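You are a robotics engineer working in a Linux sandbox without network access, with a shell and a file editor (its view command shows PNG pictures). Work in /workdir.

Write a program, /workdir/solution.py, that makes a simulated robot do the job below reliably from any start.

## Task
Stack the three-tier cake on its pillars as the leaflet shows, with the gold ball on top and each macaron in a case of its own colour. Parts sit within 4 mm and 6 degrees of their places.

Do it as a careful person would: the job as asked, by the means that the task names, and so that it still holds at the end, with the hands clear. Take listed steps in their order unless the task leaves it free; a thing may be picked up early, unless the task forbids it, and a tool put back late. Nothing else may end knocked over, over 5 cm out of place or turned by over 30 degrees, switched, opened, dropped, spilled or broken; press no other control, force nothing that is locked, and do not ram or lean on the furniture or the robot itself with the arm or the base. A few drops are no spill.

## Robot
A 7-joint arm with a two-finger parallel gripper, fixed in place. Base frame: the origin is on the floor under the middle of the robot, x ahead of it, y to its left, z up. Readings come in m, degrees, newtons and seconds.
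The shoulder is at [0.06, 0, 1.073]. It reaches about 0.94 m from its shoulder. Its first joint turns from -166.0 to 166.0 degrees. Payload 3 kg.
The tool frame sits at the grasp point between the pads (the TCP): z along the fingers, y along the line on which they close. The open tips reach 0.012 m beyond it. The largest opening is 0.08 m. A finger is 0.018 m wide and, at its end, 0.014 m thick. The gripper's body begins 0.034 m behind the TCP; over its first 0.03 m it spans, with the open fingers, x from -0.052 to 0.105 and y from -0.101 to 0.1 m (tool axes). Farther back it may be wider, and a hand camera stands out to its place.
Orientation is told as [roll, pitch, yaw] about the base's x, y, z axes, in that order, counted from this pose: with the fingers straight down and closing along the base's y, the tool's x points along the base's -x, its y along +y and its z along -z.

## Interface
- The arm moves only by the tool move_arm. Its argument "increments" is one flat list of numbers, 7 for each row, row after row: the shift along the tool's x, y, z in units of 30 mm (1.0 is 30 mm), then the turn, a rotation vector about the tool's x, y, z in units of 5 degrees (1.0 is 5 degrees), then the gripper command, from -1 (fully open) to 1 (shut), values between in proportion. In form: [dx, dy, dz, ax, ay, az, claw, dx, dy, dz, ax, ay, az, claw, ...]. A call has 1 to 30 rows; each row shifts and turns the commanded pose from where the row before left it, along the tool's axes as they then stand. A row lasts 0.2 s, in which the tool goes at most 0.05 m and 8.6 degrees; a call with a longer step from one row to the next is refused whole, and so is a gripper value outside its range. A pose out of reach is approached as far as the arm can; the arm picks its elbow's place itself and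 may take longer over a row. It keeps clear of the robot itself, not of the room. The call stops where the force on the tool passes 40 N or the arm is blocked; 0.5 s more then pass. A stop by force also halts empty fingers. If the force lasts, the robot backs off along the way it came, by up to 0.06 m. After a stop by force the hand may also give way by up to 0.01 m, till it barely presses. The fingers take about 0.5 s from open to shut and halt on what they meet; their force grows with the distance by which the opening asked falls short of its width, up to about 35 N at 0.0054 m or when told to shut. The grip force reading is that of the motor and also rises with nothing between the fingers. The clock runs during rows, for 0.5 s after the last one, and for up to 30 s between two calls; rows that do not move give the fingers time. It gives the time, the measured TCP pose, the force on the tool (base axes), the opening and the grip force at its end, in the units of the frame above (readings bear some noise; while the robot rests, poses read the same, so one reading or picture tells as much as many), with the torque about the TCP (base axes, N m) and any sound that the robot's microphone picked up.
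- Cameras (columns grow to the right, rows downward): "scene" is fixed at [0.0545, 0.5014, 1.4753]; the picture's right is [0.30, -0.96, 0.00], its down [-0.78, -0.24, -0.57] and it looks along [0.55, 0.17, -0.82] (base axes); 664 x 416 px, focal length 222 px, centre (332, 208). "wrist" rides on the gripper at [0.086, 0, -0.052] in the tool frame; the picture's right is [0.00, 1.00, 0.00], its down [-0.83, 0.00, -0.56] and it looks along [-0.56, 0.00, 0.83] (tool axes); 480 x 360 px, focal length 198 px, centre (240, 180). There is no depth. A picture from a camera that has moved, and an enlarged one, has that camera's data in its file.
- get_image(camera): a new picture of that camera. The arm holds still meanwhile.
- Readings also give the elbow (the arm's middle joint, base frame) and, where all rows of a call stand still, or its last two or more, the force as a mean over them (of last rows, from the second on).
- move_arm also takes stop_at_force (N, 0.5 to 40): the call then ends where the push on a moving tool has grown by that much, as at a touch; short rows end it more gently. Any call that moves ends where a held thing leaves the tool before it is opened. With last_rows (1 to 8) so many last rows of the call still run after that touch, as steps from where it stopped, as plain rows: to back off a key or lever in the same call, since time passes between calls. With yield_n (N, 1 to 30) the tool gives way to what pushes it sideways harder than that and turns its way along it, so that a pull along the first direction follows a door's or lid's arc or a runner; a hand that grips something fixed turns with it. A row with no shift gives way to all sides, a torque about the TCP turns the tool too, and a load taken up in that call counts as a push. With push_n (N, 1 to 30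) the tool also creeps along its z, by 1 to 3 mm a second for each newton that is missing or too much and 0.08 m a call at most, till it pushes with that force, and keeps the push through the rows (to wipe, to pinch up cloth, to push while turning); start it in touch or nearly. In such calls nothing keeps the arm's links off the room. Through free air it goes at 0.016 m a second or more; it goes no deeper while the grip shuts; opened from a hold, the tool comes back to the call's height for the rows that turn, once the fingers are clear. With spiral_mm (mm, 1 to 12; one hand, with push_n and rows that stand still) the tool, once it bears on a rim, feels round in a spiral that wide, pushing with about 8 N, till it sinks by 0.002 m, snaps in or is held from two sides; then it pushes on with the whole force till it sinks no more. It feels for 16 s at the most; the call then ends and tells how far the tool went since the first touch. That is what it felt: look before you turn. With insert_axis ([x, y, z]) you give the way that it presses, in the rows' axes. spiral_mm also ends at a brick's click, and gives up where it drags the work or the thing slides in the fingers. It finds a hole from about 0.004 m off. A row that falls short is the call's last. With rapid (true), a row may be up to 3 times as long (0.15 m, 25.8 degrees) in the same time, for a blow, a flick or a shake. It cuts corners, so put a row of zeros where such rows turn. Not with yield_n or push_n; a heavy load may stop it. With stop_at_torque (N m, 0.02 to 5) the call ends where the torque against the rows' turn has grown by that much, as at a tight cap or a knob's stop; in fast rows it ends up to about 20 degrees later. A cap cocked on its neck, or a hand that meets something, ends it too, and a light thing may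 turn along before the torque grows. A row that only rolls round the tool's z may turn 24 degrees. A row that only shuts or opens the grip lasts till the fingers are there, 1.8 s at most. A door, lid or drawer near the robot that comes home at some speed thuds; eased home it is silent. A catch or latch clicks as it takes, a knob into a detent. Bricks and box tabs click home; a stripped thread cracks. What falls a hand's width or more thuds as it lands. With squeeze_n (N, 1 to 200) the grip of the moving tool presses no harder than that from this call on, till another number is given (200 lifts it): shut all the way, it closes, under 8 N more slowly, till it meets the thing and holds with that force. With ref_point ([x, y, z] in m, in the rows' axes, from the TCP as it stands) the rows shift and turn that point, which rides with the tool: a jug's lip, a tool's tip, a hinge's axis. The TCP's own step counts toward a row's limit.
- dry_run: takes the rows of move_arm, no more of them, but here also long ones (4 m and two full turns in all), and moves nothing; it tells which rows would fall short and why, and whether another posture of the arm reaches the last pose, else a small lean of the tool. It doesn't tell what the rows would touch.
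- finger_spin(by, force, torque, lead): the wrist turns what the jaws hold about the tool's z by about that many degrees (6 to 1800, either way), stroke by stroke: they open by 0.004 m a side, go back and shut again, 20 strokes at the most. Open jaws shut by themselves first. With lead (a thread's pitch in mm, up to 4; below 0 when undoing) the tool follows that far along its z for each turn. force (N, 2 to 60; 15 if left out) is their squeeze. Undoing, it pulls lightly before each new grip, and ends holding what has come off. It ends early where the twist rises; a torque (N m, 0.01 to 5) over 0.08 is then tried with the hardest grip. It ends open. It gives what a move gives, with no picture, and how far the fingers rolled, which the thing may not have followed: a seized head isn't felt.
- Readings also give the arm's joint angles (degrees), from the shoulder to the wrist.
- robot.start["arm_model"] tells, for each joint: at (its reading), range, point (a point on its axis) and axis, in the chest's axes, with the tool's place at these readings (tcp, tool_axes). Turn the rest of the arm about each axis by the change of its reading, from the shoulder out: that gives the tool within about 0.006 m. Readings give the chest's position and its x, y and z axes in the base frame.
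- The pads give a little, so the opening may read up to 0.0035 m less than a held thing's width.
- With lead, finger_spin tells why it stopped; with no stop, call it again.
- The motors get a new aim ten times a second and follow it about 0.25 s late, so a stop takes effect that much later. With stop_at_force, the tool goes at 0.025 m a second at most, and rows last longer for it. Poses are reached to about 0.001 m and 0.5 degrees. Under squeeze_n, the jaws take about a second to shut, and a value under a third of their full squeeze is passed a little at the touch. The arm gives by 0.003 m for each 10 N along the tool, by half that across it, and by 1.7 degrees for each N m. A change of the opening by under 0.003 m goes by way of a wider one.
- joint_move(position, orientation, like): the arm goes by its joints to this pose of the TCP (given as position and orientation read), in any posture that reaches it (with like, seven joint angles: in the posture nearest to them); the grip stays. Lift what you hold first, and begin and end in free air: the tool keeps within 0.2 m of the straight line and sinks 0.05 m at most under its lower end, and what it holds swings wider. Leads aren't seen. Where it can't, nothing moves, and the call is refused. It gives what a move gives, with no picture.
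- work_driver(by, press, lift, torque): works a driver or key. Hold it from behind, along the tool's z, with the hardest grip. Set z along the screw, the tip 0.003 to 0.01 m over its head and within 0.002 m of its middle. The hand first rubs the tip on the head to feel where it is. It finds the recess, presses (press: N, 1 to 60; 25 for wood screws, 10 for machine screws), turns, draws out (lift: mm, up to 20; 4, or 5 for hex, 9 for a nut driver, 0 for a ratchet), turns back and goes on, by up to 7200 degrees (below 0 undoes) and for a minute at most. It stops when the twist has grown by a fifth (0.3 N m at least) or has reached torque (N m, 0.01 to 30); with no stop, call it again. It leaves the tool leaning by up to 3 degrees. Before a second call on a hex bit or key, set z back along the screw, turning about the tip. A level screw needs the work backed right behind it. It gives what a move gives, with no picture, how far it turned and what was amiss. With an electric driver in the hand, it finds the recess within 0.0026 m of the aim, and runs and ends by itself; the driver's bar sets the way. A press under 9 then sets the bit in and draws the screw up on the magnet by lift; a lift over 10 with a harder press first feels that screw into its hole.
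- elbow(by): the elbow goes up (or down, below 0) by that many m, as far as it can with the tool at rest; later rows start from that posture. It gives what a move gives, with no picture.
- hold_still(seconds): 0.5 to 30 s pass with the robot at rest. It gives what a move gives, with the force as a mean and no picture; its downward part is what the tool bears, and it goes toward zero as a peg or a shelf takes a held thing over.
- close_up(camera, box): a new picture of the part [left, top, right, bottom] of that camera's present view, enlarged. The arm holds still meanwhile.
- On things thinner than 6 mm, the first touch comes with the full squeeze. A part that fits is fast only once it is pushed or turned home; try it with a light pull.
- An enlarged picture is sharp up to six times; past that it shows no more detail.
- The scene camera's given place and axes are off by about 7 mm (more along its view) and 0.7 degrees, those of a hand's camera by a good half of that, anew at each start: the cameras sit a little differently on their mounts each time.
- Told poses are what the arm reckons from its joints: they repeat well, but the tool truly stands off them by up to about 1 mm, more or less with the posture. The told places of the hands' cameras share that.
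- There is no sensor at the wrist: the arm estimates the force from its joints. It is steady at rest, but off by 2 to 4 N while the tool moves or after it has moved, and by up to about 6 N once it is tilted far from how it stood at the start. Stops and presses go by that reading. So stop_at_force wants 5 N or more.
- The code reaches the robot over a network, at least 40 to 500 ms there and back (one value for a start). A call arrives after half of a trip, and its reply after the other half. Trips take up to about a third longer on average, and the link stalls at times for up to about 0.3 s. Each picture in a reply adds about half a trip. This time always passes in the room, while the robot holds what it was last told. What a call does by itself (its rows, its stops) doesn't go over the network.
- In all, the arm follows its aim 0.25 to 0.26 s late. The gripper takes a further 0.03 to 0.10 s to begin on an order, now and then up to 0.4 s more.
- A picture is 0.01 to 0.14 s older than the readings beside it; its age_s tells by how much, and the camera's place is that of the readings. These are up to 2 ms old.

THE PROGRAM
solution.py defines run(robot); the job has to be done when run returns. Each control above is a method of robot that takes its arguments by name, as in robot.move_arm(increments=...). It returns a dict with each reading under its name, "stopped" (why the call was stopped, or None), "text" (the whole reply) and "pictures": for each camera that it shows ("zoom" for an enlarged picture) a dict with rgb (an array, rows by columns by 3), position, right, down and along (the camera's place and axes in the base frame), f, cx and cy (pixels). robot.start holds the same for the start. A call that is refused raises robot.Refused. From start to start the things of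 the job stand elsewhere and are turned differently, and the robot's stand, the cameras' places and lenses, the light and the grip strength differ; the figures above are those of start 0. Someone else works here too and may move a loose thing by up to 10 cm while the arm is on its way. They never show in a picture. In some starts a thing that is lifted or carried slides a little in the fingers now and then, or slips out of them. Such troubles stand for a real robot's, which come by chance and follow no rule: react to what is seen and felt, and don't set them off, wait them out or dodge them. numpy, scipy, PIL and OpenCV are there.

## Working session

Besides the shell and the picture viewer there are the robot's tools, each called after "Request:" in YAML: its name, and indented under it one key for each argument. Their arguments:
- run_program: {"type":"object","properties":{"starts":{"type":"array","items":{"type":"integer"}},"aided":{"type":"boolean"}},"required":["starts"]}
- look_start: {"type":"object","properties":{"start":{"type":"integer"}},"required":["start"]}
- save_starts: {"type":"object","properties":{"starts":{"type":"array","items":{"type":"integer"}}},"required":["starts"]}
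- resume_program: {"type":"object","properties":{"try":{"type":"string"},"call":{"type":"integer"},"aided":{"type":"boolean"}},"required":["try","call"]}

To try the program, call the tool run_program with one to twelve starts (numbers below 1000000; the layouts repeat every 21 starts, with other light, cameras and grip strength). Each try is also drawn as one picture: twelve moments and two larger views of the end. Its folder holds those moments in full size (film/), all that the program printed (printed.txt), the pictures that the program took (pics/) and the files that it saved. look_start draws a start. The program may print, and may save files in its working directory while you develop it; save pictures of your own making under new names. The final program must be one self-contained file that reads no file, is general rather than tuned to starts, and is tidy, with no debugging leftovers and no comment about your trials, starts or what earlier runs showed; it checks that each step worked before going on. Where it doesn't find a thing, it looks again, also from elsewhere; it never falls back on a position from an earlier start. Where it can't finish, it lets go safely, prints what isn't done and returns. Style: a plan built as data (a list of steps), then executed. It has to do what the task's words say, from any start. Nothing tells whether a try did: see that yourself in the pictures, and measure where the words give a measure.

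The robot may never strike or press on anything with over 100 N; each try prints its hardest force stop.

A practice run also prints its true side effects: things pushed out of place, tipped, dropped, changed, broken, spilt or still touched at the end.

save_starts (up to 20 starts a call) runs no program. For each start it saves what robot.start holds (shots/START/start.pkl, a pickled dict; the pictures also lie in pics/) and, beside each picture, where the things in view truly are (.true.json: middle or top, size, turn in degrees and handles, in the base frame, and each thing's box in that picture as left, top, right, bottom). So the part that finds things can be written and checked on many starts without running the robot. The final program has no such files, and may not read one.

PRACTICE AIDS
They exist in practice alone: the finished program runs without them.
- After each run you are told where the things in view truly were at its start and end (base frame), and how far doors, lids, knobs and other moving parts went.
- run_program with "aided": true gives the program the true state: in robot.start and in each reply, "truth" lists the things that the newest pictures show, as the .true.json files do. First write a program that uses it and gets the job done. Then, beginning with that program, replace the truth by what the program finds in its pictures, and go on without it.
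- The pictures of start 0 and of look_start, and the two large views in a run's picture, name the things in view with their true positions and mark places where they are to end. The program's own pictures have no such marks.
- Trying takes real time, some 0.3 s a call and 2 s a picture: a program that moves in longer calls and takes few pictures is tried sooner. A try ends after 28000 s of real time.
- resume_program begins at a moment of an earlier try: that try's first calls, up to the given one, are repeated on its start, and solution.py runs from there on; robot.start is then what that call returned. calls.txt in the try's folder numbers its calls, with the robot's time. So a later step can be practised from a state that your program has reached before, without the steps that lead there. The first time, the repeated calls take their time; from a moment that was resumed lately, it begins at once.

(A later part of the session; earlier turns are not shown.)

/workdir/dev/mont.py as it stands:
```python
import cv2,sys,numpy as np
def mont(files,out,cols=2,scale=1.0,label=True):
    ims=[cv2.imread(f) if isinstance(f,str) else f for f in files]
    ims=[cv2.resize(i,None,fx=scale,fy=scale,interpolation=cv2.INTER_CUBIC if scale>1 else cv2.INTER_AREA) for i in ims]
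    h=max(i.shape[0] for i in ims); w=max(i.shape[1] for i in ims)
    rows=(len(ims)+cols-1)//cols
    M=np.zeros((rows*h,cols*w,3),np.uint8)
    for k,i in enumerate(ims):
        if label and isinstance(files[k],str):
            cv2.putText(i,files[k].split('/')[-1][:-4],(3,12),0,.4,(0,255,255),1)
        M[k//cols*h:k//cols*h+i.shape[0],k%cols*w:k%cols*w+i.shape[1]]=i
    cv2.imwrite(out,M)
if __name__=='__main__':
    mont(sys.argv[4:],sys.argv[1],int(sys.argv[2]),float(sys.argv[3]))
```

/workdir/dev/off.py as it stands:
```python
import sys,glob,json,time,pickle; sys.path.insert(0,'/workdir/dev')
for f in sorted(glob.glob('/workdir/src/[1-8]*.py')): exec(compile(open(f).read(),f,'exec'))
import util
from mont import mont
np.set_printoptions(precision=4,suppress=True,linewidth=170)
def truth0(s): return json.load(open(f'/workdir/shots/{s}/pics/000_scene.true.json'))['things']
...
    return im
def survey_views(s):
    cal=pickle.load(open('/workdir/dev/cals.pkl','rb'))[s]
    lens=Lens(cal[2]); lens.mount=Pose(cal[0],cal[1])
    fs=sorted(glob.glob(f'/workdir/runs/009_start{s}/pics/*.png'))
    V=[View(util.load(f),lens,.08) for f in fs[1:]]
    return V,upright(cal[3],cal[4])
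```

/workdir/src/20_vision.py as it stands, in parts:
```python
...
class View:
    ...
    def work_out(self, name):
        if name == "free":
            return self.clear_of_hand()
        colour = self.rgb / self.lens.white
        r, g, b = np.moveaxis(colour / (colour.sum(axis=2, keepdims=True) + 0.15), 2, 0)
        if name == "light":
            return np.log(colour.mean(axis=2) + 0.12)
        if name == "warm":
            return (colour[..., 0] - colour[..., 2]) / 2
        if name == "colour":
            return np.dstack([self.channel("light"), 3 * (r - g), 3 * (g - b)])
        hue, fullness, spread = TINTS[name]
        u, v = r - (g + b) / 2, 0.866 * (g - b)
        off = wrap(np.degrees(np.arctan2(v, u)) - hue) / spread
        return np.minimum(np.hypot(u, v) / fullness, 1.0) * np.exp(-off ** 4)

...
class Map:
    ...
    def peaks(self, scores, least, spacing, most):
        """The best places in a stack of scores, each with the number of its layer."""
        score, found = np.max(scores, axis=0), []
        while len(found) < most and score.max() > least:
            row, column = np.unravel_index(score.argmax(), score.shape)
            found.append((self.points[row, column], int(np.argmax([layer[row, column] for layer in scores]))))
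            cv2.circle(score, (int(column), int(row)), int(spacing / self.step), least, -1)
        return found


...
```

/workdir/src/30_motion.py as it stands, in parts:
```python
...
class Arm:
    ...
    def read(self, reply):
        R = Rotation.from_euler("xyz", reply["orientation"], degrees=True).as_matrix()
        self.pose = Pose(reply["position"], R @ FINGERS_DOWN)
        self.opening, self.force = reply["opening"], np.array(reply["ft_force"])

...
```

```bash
    normal = normal * np.sign(normal @ (SHOULDER - middle))
    along = unit(np.cross(Z, normal))
    up = np.cross(normal, along)
    guess = Pose(middle - up * (middle[2] - cake.p[2]) / up[2], np.column_stack([along, up, normal]))
    gauge = Gauge(LEAFLET, views, frame=guess.R)
    return gauge.changed(guess, gauge.search(guess, (span(120, 2), [0], [0], [0], [0], [0]), 0.004))


def calibrate(lens, views, cake):
    """Finds how the hand camera sits, and with it the bottom tier, from views of the sockets."""
    sockets = Tier(BOTTOM.name, BOTTOM.radius, BOTTOM.height, BOTTOM.sockets[0, 0], BOTTOM.ring)
    traces, clear = [], 0
    for view in views:
        gauge = Gauge(sockets, [view])
        for rough in spot_sockets(BOTTOM, view, Map(cake(BOTTOM.height * Z), 0.1, 0.001), 0.2)[:1]:
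            rough = upright(rough.p, cake.yaw + wrap(rough.yaw - cake.yaw, 90))
            seen, support = gauge.fit(rough, (9, 9, 9, 1, 1, 3), (0.002, 0.0012, 0.0007))
            if support > 0.7:
                traces, clear = traces + [(edge, trace(edge, seen, 0.0006)) for edge in gauge.edges(seen)], clear + 1
    if clear < 4:
        raise Trouble("the bottom tier's sockets aren't clear in the pictures")

    def apply(values):
        lens.mount = Pose(values[:3] / 1e3, turn(values[3:6]))
        return upright(cake.p + values[6:9] / 1e3, cake.yaw + values[9])

    doubt, values = np.array([4, 4, 6, 0.4, 0.4, 0.4, 50, 50, 50, 10]), np.zeros(10)
    for near in (5.0, 0.4):
        values = least_squares(lambda v: np.r_[misses(apply(v), traces), 0.3 * v / doubt], values,
                               loss="soft_l1", f_scale=near).x
    if np.median(np.abs(misses(apply(values), traces))) > 0.4:
        raise Trouble("the views of the bottom tier disagree")
    return apply(values)


def counter_colour(view, centre):
    points = np.vstack([circle(radius, 0.0, 120) for radius in np.arange(0.165, 0.25, 0.01)]) + centre
    pixels = view.project(points)
    u, v = pixels[view.shows(pixels)].round().astype(int).T
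    colours = view.rgb[v, u]
    colours = colours[colours.sum(axis=1) > np.percentile(colours.sum(axis=1), 35)]
    return np.median(colours, axis=0)


def read_cases(view, cake):
    """The colour of each of the six cases and its place on the bottom tier; yellow is what is neither pink nor teal."""
    def tints(first):
        places = BOTTOM.CASE_CIRCLE * heading(first + 60.0 * np.arange(6)) + BOTTOM.CASE_FLOOR * Z
        pixels = view.project(cake(places[:, None] + circle(0.012, 0.0, 12)))
        return places, np.array([view.sample(colour, pixels).mean(axis=1) for colour in ("pink", "teal")])

    places, shares = max((tints(first) for first in (15.0, 45.0)), key=lambda found: found[1].sum())
    colours = [("pink", "teal")[share.argmax()] if share.max() > 0.3 else "yellow" for share in shares.T]
    if any(colours.count(colour) != 2 for colour in MACARONS):
        raise Trouble("the cases' colours aren't clear")
    return list(zip(colours, places))

E
python3 - <<'E'
p='/workdir/src/20_vision.py'; s=open(p).read()
s=s.replace('''    def search(self, guess, ranges, gap):''','''    def contrast(self, pose, gap=0.0015):
        return sum(np.tanh(step_across(edge, edge.view.project(pose(edge.points)),
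                                       max(gap / edge.view.pixel_size(pose.p), 1.0)) / 0.35).sum() for edge in self.edges(pose))

    def search(self, guess, ranges, gap):''')
open(p,'w').write(s)
p='/workdir/dev/off.py'; s=open(p).read()
a=s.index("def overlay"); b=s.index("def survey_views")
s=s[:a]+'''def canvas(view,scale=1): return cv2.resize(np.uint8(view.rgb[:,:,::-1]),None,fx=scale,fy=scale,interpolation=cv2.INTER_CUBIC)
def overlay(view,shape,pose,scale=1,col=(0,255,0),im=None,solids=()):
    if im is None: im=canvas(view,scale)
    for e in Gauge(shape,[view],solids).edges(pose):
        for u in view.project(pose(e.points)): cv2.circle(im,tuple(np.int32(((u+.5)*scale-.5)*8)),5,col,-1,cv2.LINE_AA,3)
    return im
'''+s[b:]
open(p,'w').write(s)
E
cat > /tmp/d.py <<'E'
exec(open('/workdir/dev/off.py').read())
ims=[]
for s in (0,1,3,4,5,6,7,8):
    V,cake=survey_views(s); t=time.time(); T=truth0(s); H=cake.p[2]
    lf=find_leaflet([V[1],V[2],V[4],V[6],V[8]],cake)
    fixed=[Thing(BOTTOM,cake),Thing(LEAFLET,lf)]
    print(s,'leaf',lf.p,[c for c,_ in read_cases(V[5],cake)],round(time.time()-t,1))
    def err(P,name):
        c=[np.array(x['centre']) for x in T if name in x['name']]
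        return round(min([apart(P,q) for q in c]+[9])*1e3,1)
    for k in (2,6,8):
        v=V[k]; im=canvas(v,1); t=time.time(); out=[]; known=list(fixed)
        overlay(v,LEAFLET,lf,im=im)
        for g in spot_rack(v,H):
            p,sup=measure_rack(v,g,solids_of(fixed)); out.append(('rack',round(sup,2),[err((p@pl).p,sh.name) for sh,pl in RACK.stock()[::7]])); overlay(v,RACK,p,im=im)
            if sup>.5: known+=[Thing(RACK,p)]+[Thing(sh,p@pl) for sh,pl in RACK.stock()]
        S=solids_of(known)
        for g in spot_sockets(MIDDLE,v,chart_below(v,H+MIDDLE.height)):
            if hidden(g(MIDDLE.height*Z)[None],v.pose.p,S,.004)[0]: continue
            p,sup=measure_loose(MIDDLE,[v],g,S); out.append(('mid',round(sup,2),err(p.p,'middle'))); overlay(v,MIDDLE,p,im=im)
        for P in spot_discs(v,'blue',H+.05,.03,.3):
            if hidden(P[None],v.pose.p,S,.004)[0]: continue
            p,sup=measure_loose(TOP,[v],upright(flat(P)+H*Z),S,.015); out.append(('top',round(sup,2),err(p.p,'top'))); overlay(v,TOP,p,im=im)
        for c,sh in MACARONS.items():
            for P in spot_discs(v,c,H+.018,.013):
                if hidden(P[None],v.pose.p,S,.006)[0]: continue
                p,sup=measure_loose(sh,[v],upright(flat(P)+H*Z),S); out.append((c[0],round(sup,2),err(p(sh.middle),c))); overlay(v,sh,p,im=im)
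                if c=='yellow':
                    p,sup=measure_ball([v],flat(P)+(H+.016)*Z,S); out.append(('(b',round(sup,2),err(p(.036*Z),'ball')))
        print('   ',k,round(time.time()-t,1),' '.join(':'.join(map(str,o)) for o in out)); 
        if k!=6: ims.append(im)
mont(ims,'/tmp/m.png',4)
E
python3 /tmp/d.py
```

```text
0 leaf [0.474  0.6079 0.741 ] ['yellow', 'pink', 'teal', 'yellow', 'pink', 'teal'] 2.0
    2 5.5 rack:0.44:[27.4, 73.4] rack:0.34:[292.8, 210.8] mid:0.48:1.0 top:0.65:1.4 p:0.5:593.8 p:0.71:419.7 p:0.62:1295.8 p:0.55:1229.9 t:0.92:448.7 y:0.42:6.3 (b:0.46:189.5 y:0.33:144.3 (b:0.36:313.7 y:0.47:309.1 (b:0.58:455.0 y:0.48:221.1 (b:0.52:394.7 y:0.55:270.4 (b:0.45:381.1 y:0.46:292.6 (b:0.51:431.3 y:0.33:353.6 (b:0.36:524.5 y:0.45:336.8 (b:0.34:538.1 y:0.45:362.2 (b:0.4:538.1 y:0.44:150.3 (b:0.44:227.9 y:0.32:123.5 (b:0.33:297.1 y:0.47:243.3 (b:0.51:380.9 y:0.6:287.9 (b:0.29:499.6
    6 6.4 rack:0.53:[1.3, 0.3] rack:0.32:[189.3, 66.8] mid:0.1:582.9 p:0.77:419.9 p:0.72:596.6 p:0.91:106.0 t:1.0:1.4 t:1.0:294.1 t:0.21:362.0 t:0.3:415.3 t:0.17:387.5 t:0.28:436.4 y:0.52:2.1 (b:0.24:181.4 y:0.94:0.7 (b:0.44:238.7 y:0.24:174.2 (b:0.99:2.6 y:0.59:359.2 (b:0.49:515.8 y:0.4:219.8 (b:0.49:414.5 y:0.57:360.9 (b:0.44:541.3 y:0.54:314.1 (b:0.51:452.6 y:0.51:132.3 (b:0.55:342.0 y:0.45:250.6 (b:0.43:446.0 y:0.49:111.0 (b:0.64:292.2 y:0.44:170.4 (b:0.22:285.1 y:0.41:599.2 (b:0.65:771.6
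    8 6.9 rack:0.64:[3.4, 2.4] rack:0.35:[189.1, 66.1] mid:0.1:601.2 p:1.0:105.6 p:0.97:418.9 p:1.0:1.2 p:1.0:595.4 t:0.84:1.4 t:1.0:0.2 t:0.88:294.8 t:0.39:352.6 t:0.3:492.9 t:0.38:398.0 t:0.3:413.2 t:0.04:465.3 t:0.29:629.8 t:0.38:525.8 y:0.46:3.4 (b:0.26:203.9 y:0.95:0.9 (b:0.41:239.5 y:0.3:168.4 (b:0.97:0.6 y:0.87:289.7 (b:0.54:483.8 y:0.52:310.8 (b:0.62:455.4 y:0.56:128.1 (b:0.43:292.6 y:0.3:156.6 (b:0.47:278.6 y:0.47:146.3 (b:0.6:323.4 y:0.29:165.6 (b:0.4:320.3 y:0.27:292.8 (b:0.43:425.3 y:0.28:265.8 (b:0.18:380.4 y:0.26:94.0 (b:0.45:270.4
1 leaf [0.4776 0.6928 0.7406] ['yellow', 'pink', 'teal', 'yellow', 'pink', 'teal'] 1.6
    2 4.8 rack:0.24:[296.0, 383.6] mid:0.46:2.9 top:0.69:0.5 p:0.7:360.6 p:0.77:189.0 p:0.69:989.5 p:0.55:1057.3 p:0.46:12.6 t:0.97:4.2 t:1.0:334.9 t:0.86:2.3 y:0.41:338.2 (b:0.38:356.2 y:0.56:481.1 (b:0.5:511.4 y:0.53:506.2 (b:0.62:541.7 y:0.45:405.3 (b:0.56:438.1 y:0.58:541.2 (b:0.51:604.2 y:0.45:482.7 (b:0.47:524.4 y:0.47:563.4 (b:0.3:607.7 y:0.28:567.2 (b:0.43:610.8 y:0.44:456.3 (b:0.42:469.9 y:0.52:533.9 (b:0.33:557.2
    6 5.5 rack:0.81:[2.6, 1.4] rack:0.23:[274.3, 139.5] mid:0.43:5.0 mid:0.15:369.6 p:0.47:3.9 p:0.86:186.9 p:0.74:360.2 p:0.85:89.2 t:0.83:0.3 t:0.8:2.4 t:1.0:101.8 t:0.26:466.9 t:0.39:484.6 t:0.24:477.7 y:0.9:2.5 (b:0.35:165.3 y:0.37:73.4 (b:1.0:1.3 y:0.51:569.0 (b:0.41:601.9 y:0.57:483.2 (b:0.64:545.4 y:0.55:506.9 (b:0.51:536.4 y:0.47:575.5 (b:0.47:610.3 y:0.38:365.8 (b:0.47:350.0 y:0.0:368.1 (b:0.55:385.8 y:0.32:437.1 (b:0.35:481.6 y:0.33:506.0 (b:0.43:546.3 y:0.38:382.8 (b:0.4:392.9 y:0.32:489.6 (b:0.4:514.8
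    8 5.6 rack:0.83:[0.8, 1.3] rack:0.3:[272.4, 142.8] p:0.34:1.7 p:0.98:186.4 p:0.97:89.7 p:1.0:358.2 t:1.0:2.5 t:0.88:1.6 t:0.91:103.5 t:0.37:478.8 t:0.36:551.4 t:0.44:547.6 t:0.38:484.8 t:0.07:599.7 t:0.41:612.9 t:0.3:588.9 y:1.0:0.6 (b:0.39:84.7 y:1.0:1.9 (b:0.41:129.9 y:0.26:85.3 (b:0.96:0.8 y:0.35:468.2 (b:0.6:514.7 y:0.59:504.4 (b:0.45:534.4 y:0.58:341.5 (b:0.55:358.8 y:0.49:321.7 (b:0.44:342.7 y:0.31:365.7 (b:0.46:351.5 y:0.52:353.1 (b:0.62:388.9 y:0.37:457.3 (b:0.41:498.5 y:0.3:379.7 (b:0.43:370.5
3 leaf [0.5909 0.6024 0.74  ] ['yellow', 'pink', 'teal', 'yellow', 'pink', 'teal'] 1.9
    2 5.6 rack:0.36:[7.2, 141.4] rack:0.18:[325.2, 253.3] mid:0.52:1.2 top:0.65:0.6 p:0.61:557.2 p:0.91:390.5 p:0.49:1199.1 p:0.4:1264.6 t:1.0:332.7 t:0.6:1.7 y:0.32:313.3 (b:0.94:1.5 y:0.51:347.1 (b:0.53:363.5 y:0.52:344.0 (b:0.51:161.4 y:0.41:416.1 (b:0.49:192.2 y:0.42:121.7 (b:0.53:218.3 y:0.44:355.3 (b:0.44:137.7 y:0.53:465.4 (b:0.32:301.8 y:0.39:272.1 (b:0.27:331.6 y:0.35:473.5 (b:0.41:356.5 y:0.33:463.5 (b:0.3:382.8 y:0.45:307.6 (b:0.38:142.3 y:0.43:348.9 (b:0.35:411.9
    6 6.1 rack:0.72:[1.6, 1.8] rack:0.18:[236.8, 94.9] p:0.88:393.4 p:0.93:2.2 p:0.91:143.6 p:0.82:561.5 t:0.7:2.7 t:0.97:1.8 t:1.0:122.3 t:0.33:521.4 t:0.33:346.0 t:0.35:392.5 t:0.32:477.6 t:0.32:398.2 y:0.46:4.4 (b:0.32:343.8 y:0.64:3.2 (b:0.44:316.9 y:0.28:330.2 (b:1.0:1.1 y:0.59:415.5 (b:0.61:188.1 y:0.65:422.0 (b:0.48:401.1 y:0.31:269.2 (b:0.24:187.2 y:0.52:269.4 (b:0.27:339.6 y:0.34:236.4 (b:0.48:255.2 y:0.39:457.0 (b:0.47:402.0 y:0.36:407.5 (b:0.35:378.3 y:0.5:470.6 (b:0.33:301.6 y:0.37:403.8 (b:0.4:165.7
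    8 4.9 rack:0.84:[2.0, 2.4] rack:0.19:[229.5, 89.1] mid:0.08:582.2 p:0.68:391.5 p:1.0:1.1 p:0.94:142.7 t:0.74:0.8 t:0.71:3.0 t:0.74:121.5 t:0.49:525.1 t:0.42:353.9 t:0.21:609.3 t:0.4:396.9 t:0.32:471.0 t:0.39:410.0 t:0.36:447.9 t:0.21:507.1 t:0.36:539.1 t:0.22:561.1 y:0.41:6.0 (b:0.21:369.8 y:0.61:3.0 (b:0.42:325.2 y:0.48:402.1 (b:0.65:179.4 y:0.34:449.4 (b:0.41:407.5 y:0.31:435.9 (b:0.4:392.6 y:0.31:348.1 (b:0.24:397.1 y:0.45:388.2 (b:0.53:166.9 y:0.33:255.5 (b:0.44:214.8 y:0.43:256.2 (b:0.38:355.4 y:0.47:234.2 (b:0.39:295.4 y:0.56:418.3 (b:0.33:389.7 y:0.4:252.0 (b:0.5:260.8
4 leaf [0.5038 0.6597 0.7402] ['yellow', 'pink', 'teal', 'yellow', 'pink', 'teal'] 1.4
    2 5.3 rack:0.36:[6.0, 129.9] rack:0.26:[245.9, 360.4] mid:0.48:2.4 top:0.69:1.3 p:0.55:381.9 p:0.69:282.5 p:0.54:1177.4 p:0.65:1109.5 p:0.65:1041.4 t:0.98:360.1 y:0.69:4.0 (b:0.48:137.0 y:0.42:114.2 (b:0.41:199.4 y:0.39:330.2 (b:0.6:378.8 y:0.44:275.2 (b:0.46:303.4 y:0.42:171.6 (b:0.49:302.8 y:0.54:289.3 (b:0.53:212.1 y:0.44:298.3 (b:0.4:313.8 y:0.49:343.7 (b:0.43:431.8 y:0.29:358.2 (b:0.48:435.5 y:0.44:308.0 (b:0.4:407.0 y:0.39:332.8 (b:0.48:427.9 y:0.28:190.7 (b:0.35:312.9 y:0.31:343.0 (b:0.43:407.1
    6 5.7 rack:0.76:[2.1, 0.9] rack:0.32:[221.1, 100.0] mid:0.12:622.0 p:0.72:387.6 p:0.87:280.9 p:0.6:4.5 p:0.9:241.4 t:0.79:2.6 t:0.54:1.2 t:0.98:133.8 t:0.45:341.4 t:0.35:214.7 t:0.36:255.3 t:0.29:300.4 t:0.19:217.4 y:0.93:1.7 (b:0.39:117.7 y:1.0:1.8 (b:0.39:130.1 y:0.63:252.3 (b:0.66:380.8 y:0.28:134.2 (b:1.0:0.7 y:0.51:357.5 (b:0.51:404.2 y:0.5:335.7 (b:0.54:394.4 y:0.31:198.8 (b:0.31:192.3 y:0.75:144.4 (b:0.53:214.6 y:0.5:356.8 (b:0.42:445.5 y:0.44:117.3 (b:0.47:171.8 y:0.41:202.6 (b:0.4:238.1 y:0.32:324.7 (b:0.38:357.5
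    8 5.5 rack:0.87:[2.0, 1.4] rack:0.26:[120.8, 238.3] mid:0.08:627.8 p:0.81:278.3 p:0.59:3.8 p:0.91:242.8 p:1.0:387.0 t:1.0:1.2 t:0.54:2.4 t:0.79:134.8 t:0.67:460.9 t:0.45:222.9 t:0.41:342.2 t:0.45:268.4 t:0.47:283.7 t:0.35:328.6 t:0.24:376.2 t:0.33:437.3 y:0.9:1.2 (b:0.4:112.5 y:1.0:2.3 (b:0.48:129.2 y:0.75:250.6 (b:0.38:375.9 y:0.47:140.6 (b:1.0:1.0 y:0.48:333.5 (b:0.48:386.7 y:0.3:197.7 (b:0.37:188.5 y:0.42:116.9 (b:0.46:175.6 y:0.42:125.7 (b:0.67:219.3 y:0.38:326.8 (b:0.44:354.3 y:0.38:127.5 (b:0.49:186.9 y:0.26:203.7 (b:0.43:225.0 y:0.29:303.0 (b:0.46:308.8
5 leaf [0.3805 0.6641 0.7405] ['yellow', 'pink', 'teal', 'yellow', 'pink', 'teal'] 1.6
    2 5.9 rack:0.09:[68.1, 135.2] rack:0.23:[253.3, 334.6] mid:0.43:0.4 top:0.68:1.1 p:0.69:474.9 p:0.64:548.7 p:0.58:1273.8 p:0.62:1205.7 t:0.81:2.6 t:0.94:313.7 y:0.75:2.1 (b:0.37:208.2 y:0.52:240.8 (b:0.41:400.3 y:0.38:107.8 (b:0.4:253.5 y:0.49:324.1 (b:0.6:370.7 y:0.48:301.4 (b:0.6:426.1 y:0.41:287.6 (b:0.5:295.2 y:0.46:305.6 (b:0.41:309.0 y:0.27:337.6 (b:0.32:479.9 y:0.48:354.8 (b:0.3:455.9 y:0.36:108.4 (b:0.41:233.8 y:0.44:208.5 (b:0.47:115.0 y:0.33:144.7 (b:0.55:331.4
    6 5.5 rack:0.6:[0.5, 0.9] rack:0.21:[237.1, 88.0] p:0.72:547.8 p:0.67:473.0 p:0.91:1.3 t:1.0:0.1 t:1.0:1.9 t:1.0:88.8 t:0.17:439.8 t:0.26:419.5 t:0.14:423.6 y:0.81:0.8 (b:0.39:206.0 y:0.91:0.6 (b:0.39:264.1 y:0.61:351.1 (b:0.54:448.5 y:0.26:232.5 (b:0.81:0.8 y:0.66:244.9 (b:0.6:431.1 y:0.49:349.5 (b:0.56:459.4 y:0.55:327.9 (b:0.47:366.9 y:0.47:195.0 (b:0.41:250.1 y:0.46:189.7 (b:0.34:204.3 y:0.28:273.1 (b:0.18:307.6 y:0.23:315.0 (b:0.32:342.3 y:0.22:229.7 (b:0.24:235.0
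    8 5.7 rack:0.7:[1.7, 2.3] rack:0.34:[203.4, 80.4] p:1.0:237.2 p:1.0:0.3 p:1.0:471.8 p:1.0:546.1 t:0.9:0.5 t:1.0:0.9 t:0.88:89.6 t:0.48:495.2 t:0.32:565.4 t:0.5:452.0 t:0.32:420.7 t:0.1:627.5 t:0.41:548.9 t:0.3:491.2 y:0.93:1.4 (b:0.43:224.7 y:0.91:0.2 (b:0.46:262.8 y:0.79:243.1 (b:0.76:432.0 y:0.3:227.9 (b:1.0:0.9 y:0.43:122.8 (b:0.48:223.9 y:0.58:324.2 (b:0.51:364.7 y:0.33:116.1 (b:0.49:205.2 y:0.25:183.0 (b:0.43:218.0 y:0.29:191.8 (b:0.38:243.9 y:0.52:126.9 (b:0.66:277.7 y:0.29:315.3 (b:0.41:340.7 y:0.25:282.9 (b:0.28:282.4
6 leaf [0.5796 0.6314 0.7395] ['yellow', 'pink', 'teal', 'yellow', 'pink', 'teal'] 1.6
    2 5.0 rack:0.33:[88.8, 21.5] rack:0.3:[331.2, 274.2] mid:0.66:1.7 top:0.74:1.4 p:0.65:532.6 p:0.79:400.6 p:0.57:286.0 p:0.49:1252.6 p:0.48:1185.0 p:0.46:1319.7 t:1.0:494.6 y:0.97:0.9 (b:0.52:90.2 y:0.65:1.4 (b:0.39:288.1 y:0.48:257.5 (b:0.41:507.3 y:0.44:203.2 (b:0.55:447.9 y:0.39:113.7 (b:0.38:385.5 y:0.44:238.5 (b:0.63:363.9 y:0.58:176.6 (b:0.47:287.2 y:0.46:196.1 (b:0.38:297.0 y:0.31:293.5 (b:0.26:498.5 y:0.56:297.6 (b:0.38:474.1 y:0.38:290.4 (b:0.77:503.5
    6 5.3 rack:0.66:[2.2, 1.4] rack:0.27:[244.1, 98.1] p:0.69:400.9 p:0.76:535.4 p:0.94:1.9 p:0.97:276.1 t:0.69:2.0 t:0.84:0.4 t:1.0:272.4 t:0.46:439.9 t:0.42:297.4 t:0.27:352.0 t:0.43:365.7 y:0.94:1.0 (b:0.34:77.8 y:0.81:0.8 (b:0.46:289.9 y:0.71:263.2 (b:0.67:527.3 y:0.29:83.4 (b:1.0:1.9 y:0.48:287.9 (b:0.39:444.5 y:0.6:240.0 (b:0.55:391.9 y:0.44:91.9 (b:0.71:337.8 y:0.34:93.6 (b:0.27:286.2 y:0.46:492.3 (b:0.45:652.7 y:0.31:223.6 (b:0.4:333.3 y:0.46:298.6 (b:0.45:491.5
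    8 6.5 rack:0.82:[2.7, 2.5] rack:0.18:[233.8, 92.3] mid:0.08:568.1 p:0.77:399.8 p:0.92:275.8 p:1.0:0.9 p:1.0:535.2 t:0.57:1.8 t:1.0:0.6 t:0.78:273.6 t:0.43:566.4 t:0.44:297.6 t:0.57:548.4 t:0.33:432.7 t:0.33:358.6 t:0.37:343.4 t:0.28:469.7 t:0.33:380.0 y:0.88:1.4 (b:0.42:86.0 y:0.71:262.1 (b:0.6:529.3 y:0.93:0.4 (b:0.46:289.6 y:0.27:86.5 (b:1.0:1.7 y:0.49:236.2 (b:0.45:370.4 y:0.33:86.6 (b:0.33:322.0 y:0.55:112.7 (b:0.57:364.7 y:0.27:79.8 (b:0.33:273.2 y:0.42:225.5 (b:0.44:328.5 y:0.31:89.7 (b:0.38:314.4 y:0.28:198.2 (b:0.45:316.9 y:0.38:168.9 (b:0.2:279.7
7 leaf [0.5175 0.5972 0.7409] ['yellow', 'pink', 'teal', 'yellow', 'pink', 'teal'] 1.6
    2 4.1 rack:0.44:[18.2, 120.5] rack:0.26:[220.3, 314.0] mid:0.54:0.5 top:0.82:2.7 p:0.53:523.8 p:0.79:500.8 p:0.5:1247.6 p:0.53:1178.3 t:1.0:425.2 y:0.64:7.1 (b:0.41:316.6 y:0.55:110.5 (b:0.61:213.0 y:0.38:134.1 (b:0.34:409.3 y:0.64:211.6 (b:0.56:243.6 y:0.42:275.6 (b:0.64:299.6 y:0.38:222.3 (b:0.52:453.7 y:0.46:233.9 (b:0.36:247.5 y:0.33:328.2 (b:0.35:452.8 y:0.55:320.0 (b:0.33:410.1 y:0.41:339.6 (b:0.57:489.1 y:0.56:321.0 (b:0.58:491.9
    6 5.4 rack:0.71:[2.9, 2.7] rack:0.34:[200.0, 69.2] mid:0.16:394.3 p:0.75:498.5 p:0.69:526.9 p:0.91:5.6 p:0.9:299.5 t:0.9:2.9 t:0.53:4.1 t:1.0:198.5 t:0.42:470.4 t:0.53:382.5 t:0.36:389.9 t:0.26:437.6 y:0.54:1.8 (b:0.35:306.3 y:0.92:3.3 (b:0.39:373.6 y:0.3:325.9 (b:1.0:0.2 y:0.69:291.1 (b:0.67:514.2 y:0.5:326.5 (b:0.52:414.2 y:0.49:279.4 (b:0.49:296.8 y:0.28:121.7 (b:0.49:292.1 y:0.32:220.9 (b:0.46:491.4 y:0.34:274.1 (b:0.35:482.2 y:0.49:128.0 (b:0.6:410.4 y:0.21:99.3 (b:0.35:344.7 y:0.32:119.7 (b:0.37:344.2
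    8 5.7 rack:0.77:[0.3, 0.5] rack:0.35:[182.9, 66.2] mid:0.1:627.4 p:0.79:496.6 p:1.0:299.8 p:0.91:4.1 p:0.95:526.0 t:0.89:3.2 t:0.57:4.1 t:0.78:199.6 t:0.52:597.7 t:0.35:383.1 t:0.43:586.4 t:0.44:469.2 t:0.4:399.3 t:0.38:451.8 t:0.41:485.9 t:0.29:507.2 t:0.34:580.3 t:0.23:509.3 y:0.6:1.8 (b:0.37:298.7 y:1.0:2.3 (b:0.49:388.7 y:0.3:314.6 (b:1.0:1.3 y:0.46:277.5 (b:0.61:294.8 y:0.8:288.6 (b:0.44:509.9 y:0.3:118.6 (b:0.46:257.2 y:0.42:96.1 (b:0.42:363.9 y:0.32:125.4 (b:0.37:427.8 y:0.41:266.8 (b:0.49:263.2 y:0.42:211.9 (b:0.57:445.9 y:0.42:283.4 (b:0.44:511.0 y:0.31:310.2 (b:0.43:515.3
8 leaf [0.5239 0.6042 0.7409] ['yellow', 'pink', 'teal', 'yellow', 'pink', 'teal'] 1.7
    2 5.3 rack:0.12:[57.7, 43.0] rack:0.21:[205.0, 313.6] mid:0.38:2.1 top:0.56:1.2 p:0.67:439.3 p:0.67:230.8 p:0.56:1111.3 p:0.56:1046.6 t:0.94:535.9 y:0.38:192.6 (b:0.39:407.6 y:0.49:345.4 (b:0.52:374.7 y:0.41:268.8 (b:0.46:469.2 y:0.46:283.0 (b:0.44:304.3 y:0.44:326.1 (b:0.54:349.3 y:0.47:382.8 (b:0.34:536.7 y:0.45:141.3 (b:0.31:219.3 y:0.49:334.9 (b:0.3:549.6 y:0.44:404.4 (b:0.3:475.6 y:0.33:397.9 (b:0.33:508.4 y:0.33:170.6 (b:0.35:383.1 y:0.4:294.2 (b:0.43:519.5 y:0.46:270.2 (b:0.37:299.2
    6 6.2 rack:0.53:[2.1, 1.8] rack:0.18:[206.3, 69.2] p:0.75:231.1 p:0.81:212.1 p:0.72:440.3 t:0.8:1.0 t:1.0:311.3 t:0.23:182.2 t:0.42:220.2 t:0.17:188.2 y:0.5:2.1 (b:0.24:299.2 y:0.92:1.4 (b:0.47:172.3 y:0.26:203.4 (b:0.87:2.7 y:0.5:400.1 (b:0.36:475.8 y:0.36:268.2 (b:0.31:495.4 y:0.55:348.5 (b:0.49:370.9 y:0.4:297.3 (b:0.41:509.8 y:0.44:405.0 (b:0.41:495.6 y:0.29:326.2 (b:0.59:545.6 y:0.49:179.5 (b:0.52:421.0 y:0.48:204.1 (b:0.25:307.6 y:0.29:156.0 (b:0.43:336.6 y:0.16:187.1 (b:0.3:373.3
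    8 6.4 rack:0.66:[3.4, 3.3] rack:0.32:[180.5, 62.9] p:0.9:2.8 p:0.7:213.7 p:1.0:229.9 p:1.0:437.7 t:1.0:1.0 t:0.96:0.7 t:1.0:312.1 t:0.43:182.6 t:0.29:257.0 t:0.29:295.8 t:0.4:217.2 t:0.11:329.8 t:0.37:473.7 t:0.35:331.4 y:0.41:3.5 (b:0.23:318.2 y:1.0:0.7 (b:0.39:199.5 y:0.3:209.4 (b:0.92:1.3 y:0.48:345.1 (b:0.46:380.0 y:0.73:337.9 (b:0.55:548.9 y:0.35:189.6 (b:0.44:306.3 y:0.36:266.3 (b:0.18:503.4 y:0.32:156.2 (b:0.56:337.0 y:0.35:308.7 (b:0.32:509.3 y:0.32:175.1 (b:0.51:352.0 y:0.43:190.6 (b:0.72:420.1 y:0.45:177.4 (b:0.53:420.1
```

```bash
cd /workdir; python3 - <<'E'
p='/workdir/src/20_vision.py'; s=open(p).read()
s=s.replace("int(spacing / self.step), least, -1)","int(spacing / self.step), -1.0, -1)")
s=s.replace('''        return np.minimum(np.hypot(u, v) / fullness, 1.0) * np.exp(-off ** 4)''','''        share = np.hypot(u, v) / fullness
        return np.minimum(share, 1.0) * np.exp(-off ** 4 - (share / 2.8) ** 8)''')
open(p,'w').write(s)
E
sed -i 's/S,.006)\[0\]/S,.009)[0]/; s/for k in (2,6,8)/for k in (2,8)/' /tmp/d.py; python3 /tmp/d.py | grep -v leaf | cut -c1-260
```

```text
    2 1.6 rack:0.44:[27.4, 73.4] mid:0.48:1.0 top:0.65:1.4 p:0.64:1230.5 y:0.42:6.3 (b:0.46:189.5 y:0.44:150.3 (b:0.45:227.9
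    8 2.4 rack:0.64:[3.4, 2.4] mid:0.1:601.2 p:1.0:105.6 p:1.0:1.3 t:0.84:1.4 t:1.0:0.2 t:0.39:352.6 t:0.33:493.0 t:0.38:398.0 t:0.3:413.2 t:0.04:465.3 t:0.29:629.8 t:0.38:525.8 y:0.47:3.2 (b:0.23:186.2 y:0.95:0.9 (b:0.34:211.5 y:0.3:168.4 (b:0.97:0.6
    2 1.2 mid:0.46:2.9 top:0.69:0.5 p:0.46:12.6 p:0.72:990.0 t:0.97:4.2 t:0.86:2.3
    8 2.0 rack:0.83:[0.7, 1.3] rack:0.3:[272.4, 142.5] p:0.34:1.7 p:0.97:89.7 t:1.0:2.5 t:0.89:1.6 t:0.38:478.9 t:0.35:551.4 t:0.44:547.6 t:0.38:484.8 t:0.07:599.8 t:0.42:613.0 t:0.3:588.9 y:1.0:0.5 (b:0.39:86.4 y:1.0:1.9 (b:0.41:130.0 y:0.26:85.3 (b:0.96:0.8
    2 1.5 rack:0.36:[7.2, 141.5] rack:0.08:[898.0, 1036.9] mid:0.52:1.2 top:0.65:0.6 p:0.66:1199.2 t:0.62:1.7 y:0.32:313.3 (b:0.94:1.5 y:0.41:121.7 (b:0.53:218.3
    8 2.0 rack:0.82:[2.1, 2.5] mid:0.08:582.2 p:1.0:1.1 p:0.94:142.7 t:0.74:0.7 t:0.71:3.0 t:0.49:525.1 t:0.42:353.9 t:0.21:609.3 t:0.4:396.9 t:0.32:471.0 t:0.39:410.0 t:0.35:447.9 t:0.22:507.1 t:0.36:539.1 t:0.22:561.1 y:0.41:6.0 (b:0.21:369.8 y:0.61:3.0 (b:0
    2 1.7 rack:0.35:[7.1, 136.0] mid:0.48:2.4 top:0.69:1.3 p:0.63:1177.8 p:0.63:1041.5 y:0.69:4.0 (b:0.46:136.9 y:0.53:289.4 (b:0.52:212.1
    8 2.5 rack:0.86:[1.9, 1.3] rack:0.28:[198.1, 95.1] mid:0.08:627.8 p:0.59:3.8 p:0.91:242.8 t:1.0:1.2 t:0.54:2.4 t:0.67:460.9 t:0.45:222.9 t:0.41:342.2 t:0.45:268.4 t:0.47:283.7 t:0.35:328.6 t:0.24:376.2 t:0.33:437.3 y:0.9:1.2 (b:0.39:112.5 y:1.0:2.3 (b:0.48
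    2 1.8 rack:0.1:[68.1, 135.2] mid:0.43:0.4 top:0.68:1.1 p:0.63:1205.8 p:0.63:1273.8 t:0.8:2.6 y:0.75:2.1 (b:0.37:208.2 y:0.44:208.5 (b:0.47:115.0
    8 2.4 rack:0.67:[1.8, 2.5] rack:0.33:[203.7, 78.7] p:1.0:237.2 p:1.0:0.3 t:0.9:0.5 t:1.0:0.9 t:0.48:495.2 t:0.32:565.4 t:0.5:452.0 t:0.32:420.6 t:0.1:627.5 t:0.41:548.9 t:0.3:491.2 y:0.93:1.4 (b:0.43:224.6 y:0.91:0.2 (b:0.46:262.8 y:0.3:227.9 (b:1.0:0.9
    2 1.8 rack:0.32:[88.8, 21.4] mid:0.66:1.7 top:0.74:1.4 p:0.57:286.0 p:0.66:1185.7 p:0.6:1253.1 y:0.97:0.9 (b:0.52:90.2 y:0.65:1.4 (b:0.39:288.1
    8 2.6 rack:0.82:[2.6, 2.4] rack:0.17:[237.9, 95.4] mid:0.08:568.1 p:0.91:275.8 p:1.0:0.9 t:0.58:2.0 t:1.0:0.6 t:0.43:566.4 t:0.43:297.5 t:0.57:548.4 t:0.33:432.7 t:0.33:358.6 t:0.36:343.4 t:0.28:469.7 t:0.33:380.0 y:0.88:1.4 (b:0.42:86.0 y:0.93:0.4 (b:0.46
    2 1.6 rack:0.45:[18.6, 120.0] mid:0.54:0.5 top:0.82:2.7 y:0.63:7.1 (b:0.41:316.6 y:0.55:110.5 (b:0.61:213.0
    8 2.6 rack:0.84:[3.0, 2.7] mid:0.1:627.4 p:1.0:299.8 p:0.91:4.1 t:0.89:3.2 t:0.57:4.1 t:0.52:597.7 t:0.37:383.1 t:0.43:586.4 t:0.44:469.2 t:0.4:399.3 t:0.38:451.8 t:0.41:485.9 t:0.29:507.2 t:0.34:580.3 t:0.23:509.3 y:0.6:1.8 (b:0.37:298.7 y:1.0:2.3 (b:0.49
    2 1.6 rack:0.12:[57.7, 43.0] mid:0.38:2.1 top:0.56:1.2 p:0.58:1047.0 p:0.61:1111.8 y:0.45:141.3 (b:0.31:219.3
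    8 2.3 rack:0.64:[3.5, 3.4] rack:0.26:[5.9, 138.8] p:0.92:2.8 p:0.7:213.7 t:1.0:1.0 t:0.96:0.7 t:0.43:182.6 t:0.29:257.0 t:0.28:295.8 t:0.4:217.2 t:0.11:329.8 t:0.37:473.7 t:0.35:331.4 y:0.41:3.5 (b:0.21:300.7 y:1.0:0.7 (b:0.39:199.5 y:0.3:209.4 (b:0.94:1.3
```

View /tmp/m.png

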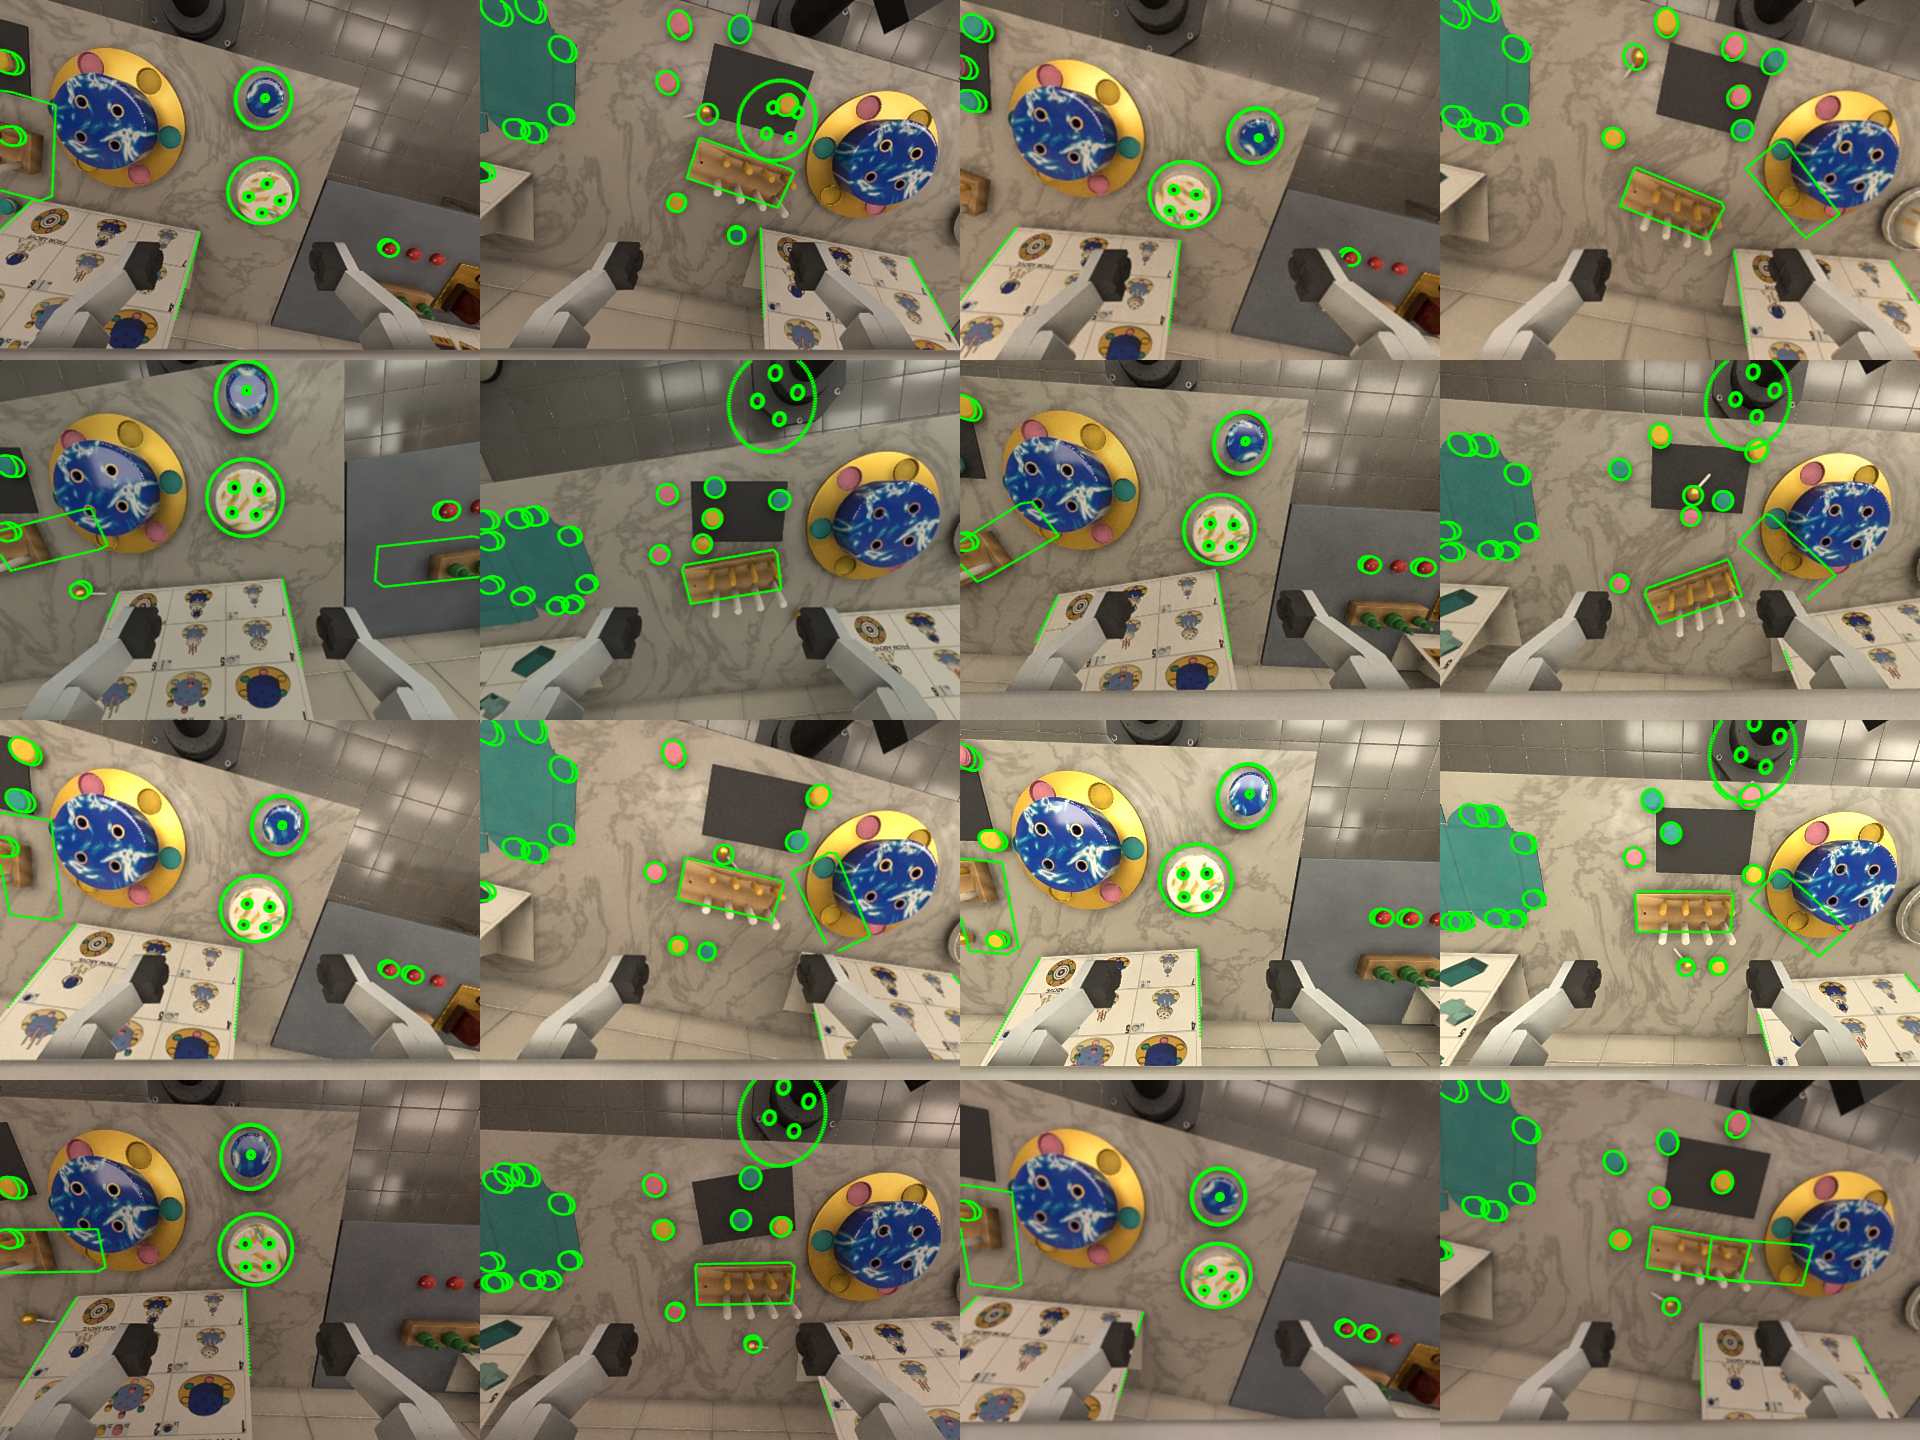

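```bash
cd /workdir; python3 dev/mont.py /tmp/m.png 3 1.2 runs/007_start3/pics/{022,053}_wrist.png runs/008_start0/pics/{027,031,038,068}_wrist.png; cat runs/008_start0/calls.txt | sed -n '20,30p' | cut -c1-200; ls runs/008_start0 runs/007_start3
```

```text
20 28.7 s move_arm
21 30.5 s move_arm
22 30.6 s get_image
23 30.6 s close_up
24 32.4 s move_arm
25 33.4 s move_arm
26 33.5 s get_image
27 33.5 s close_up
28 37.4 s move_arm
29 38.9 s hold_still
30 40.1 s move_arm
runs/007_start3:
calls.txt
film
film.png
pics
printed.txt
solution.py

runs/008_start0:
calls.txt
film
film.png
pics
printed.txt
solution.py
```

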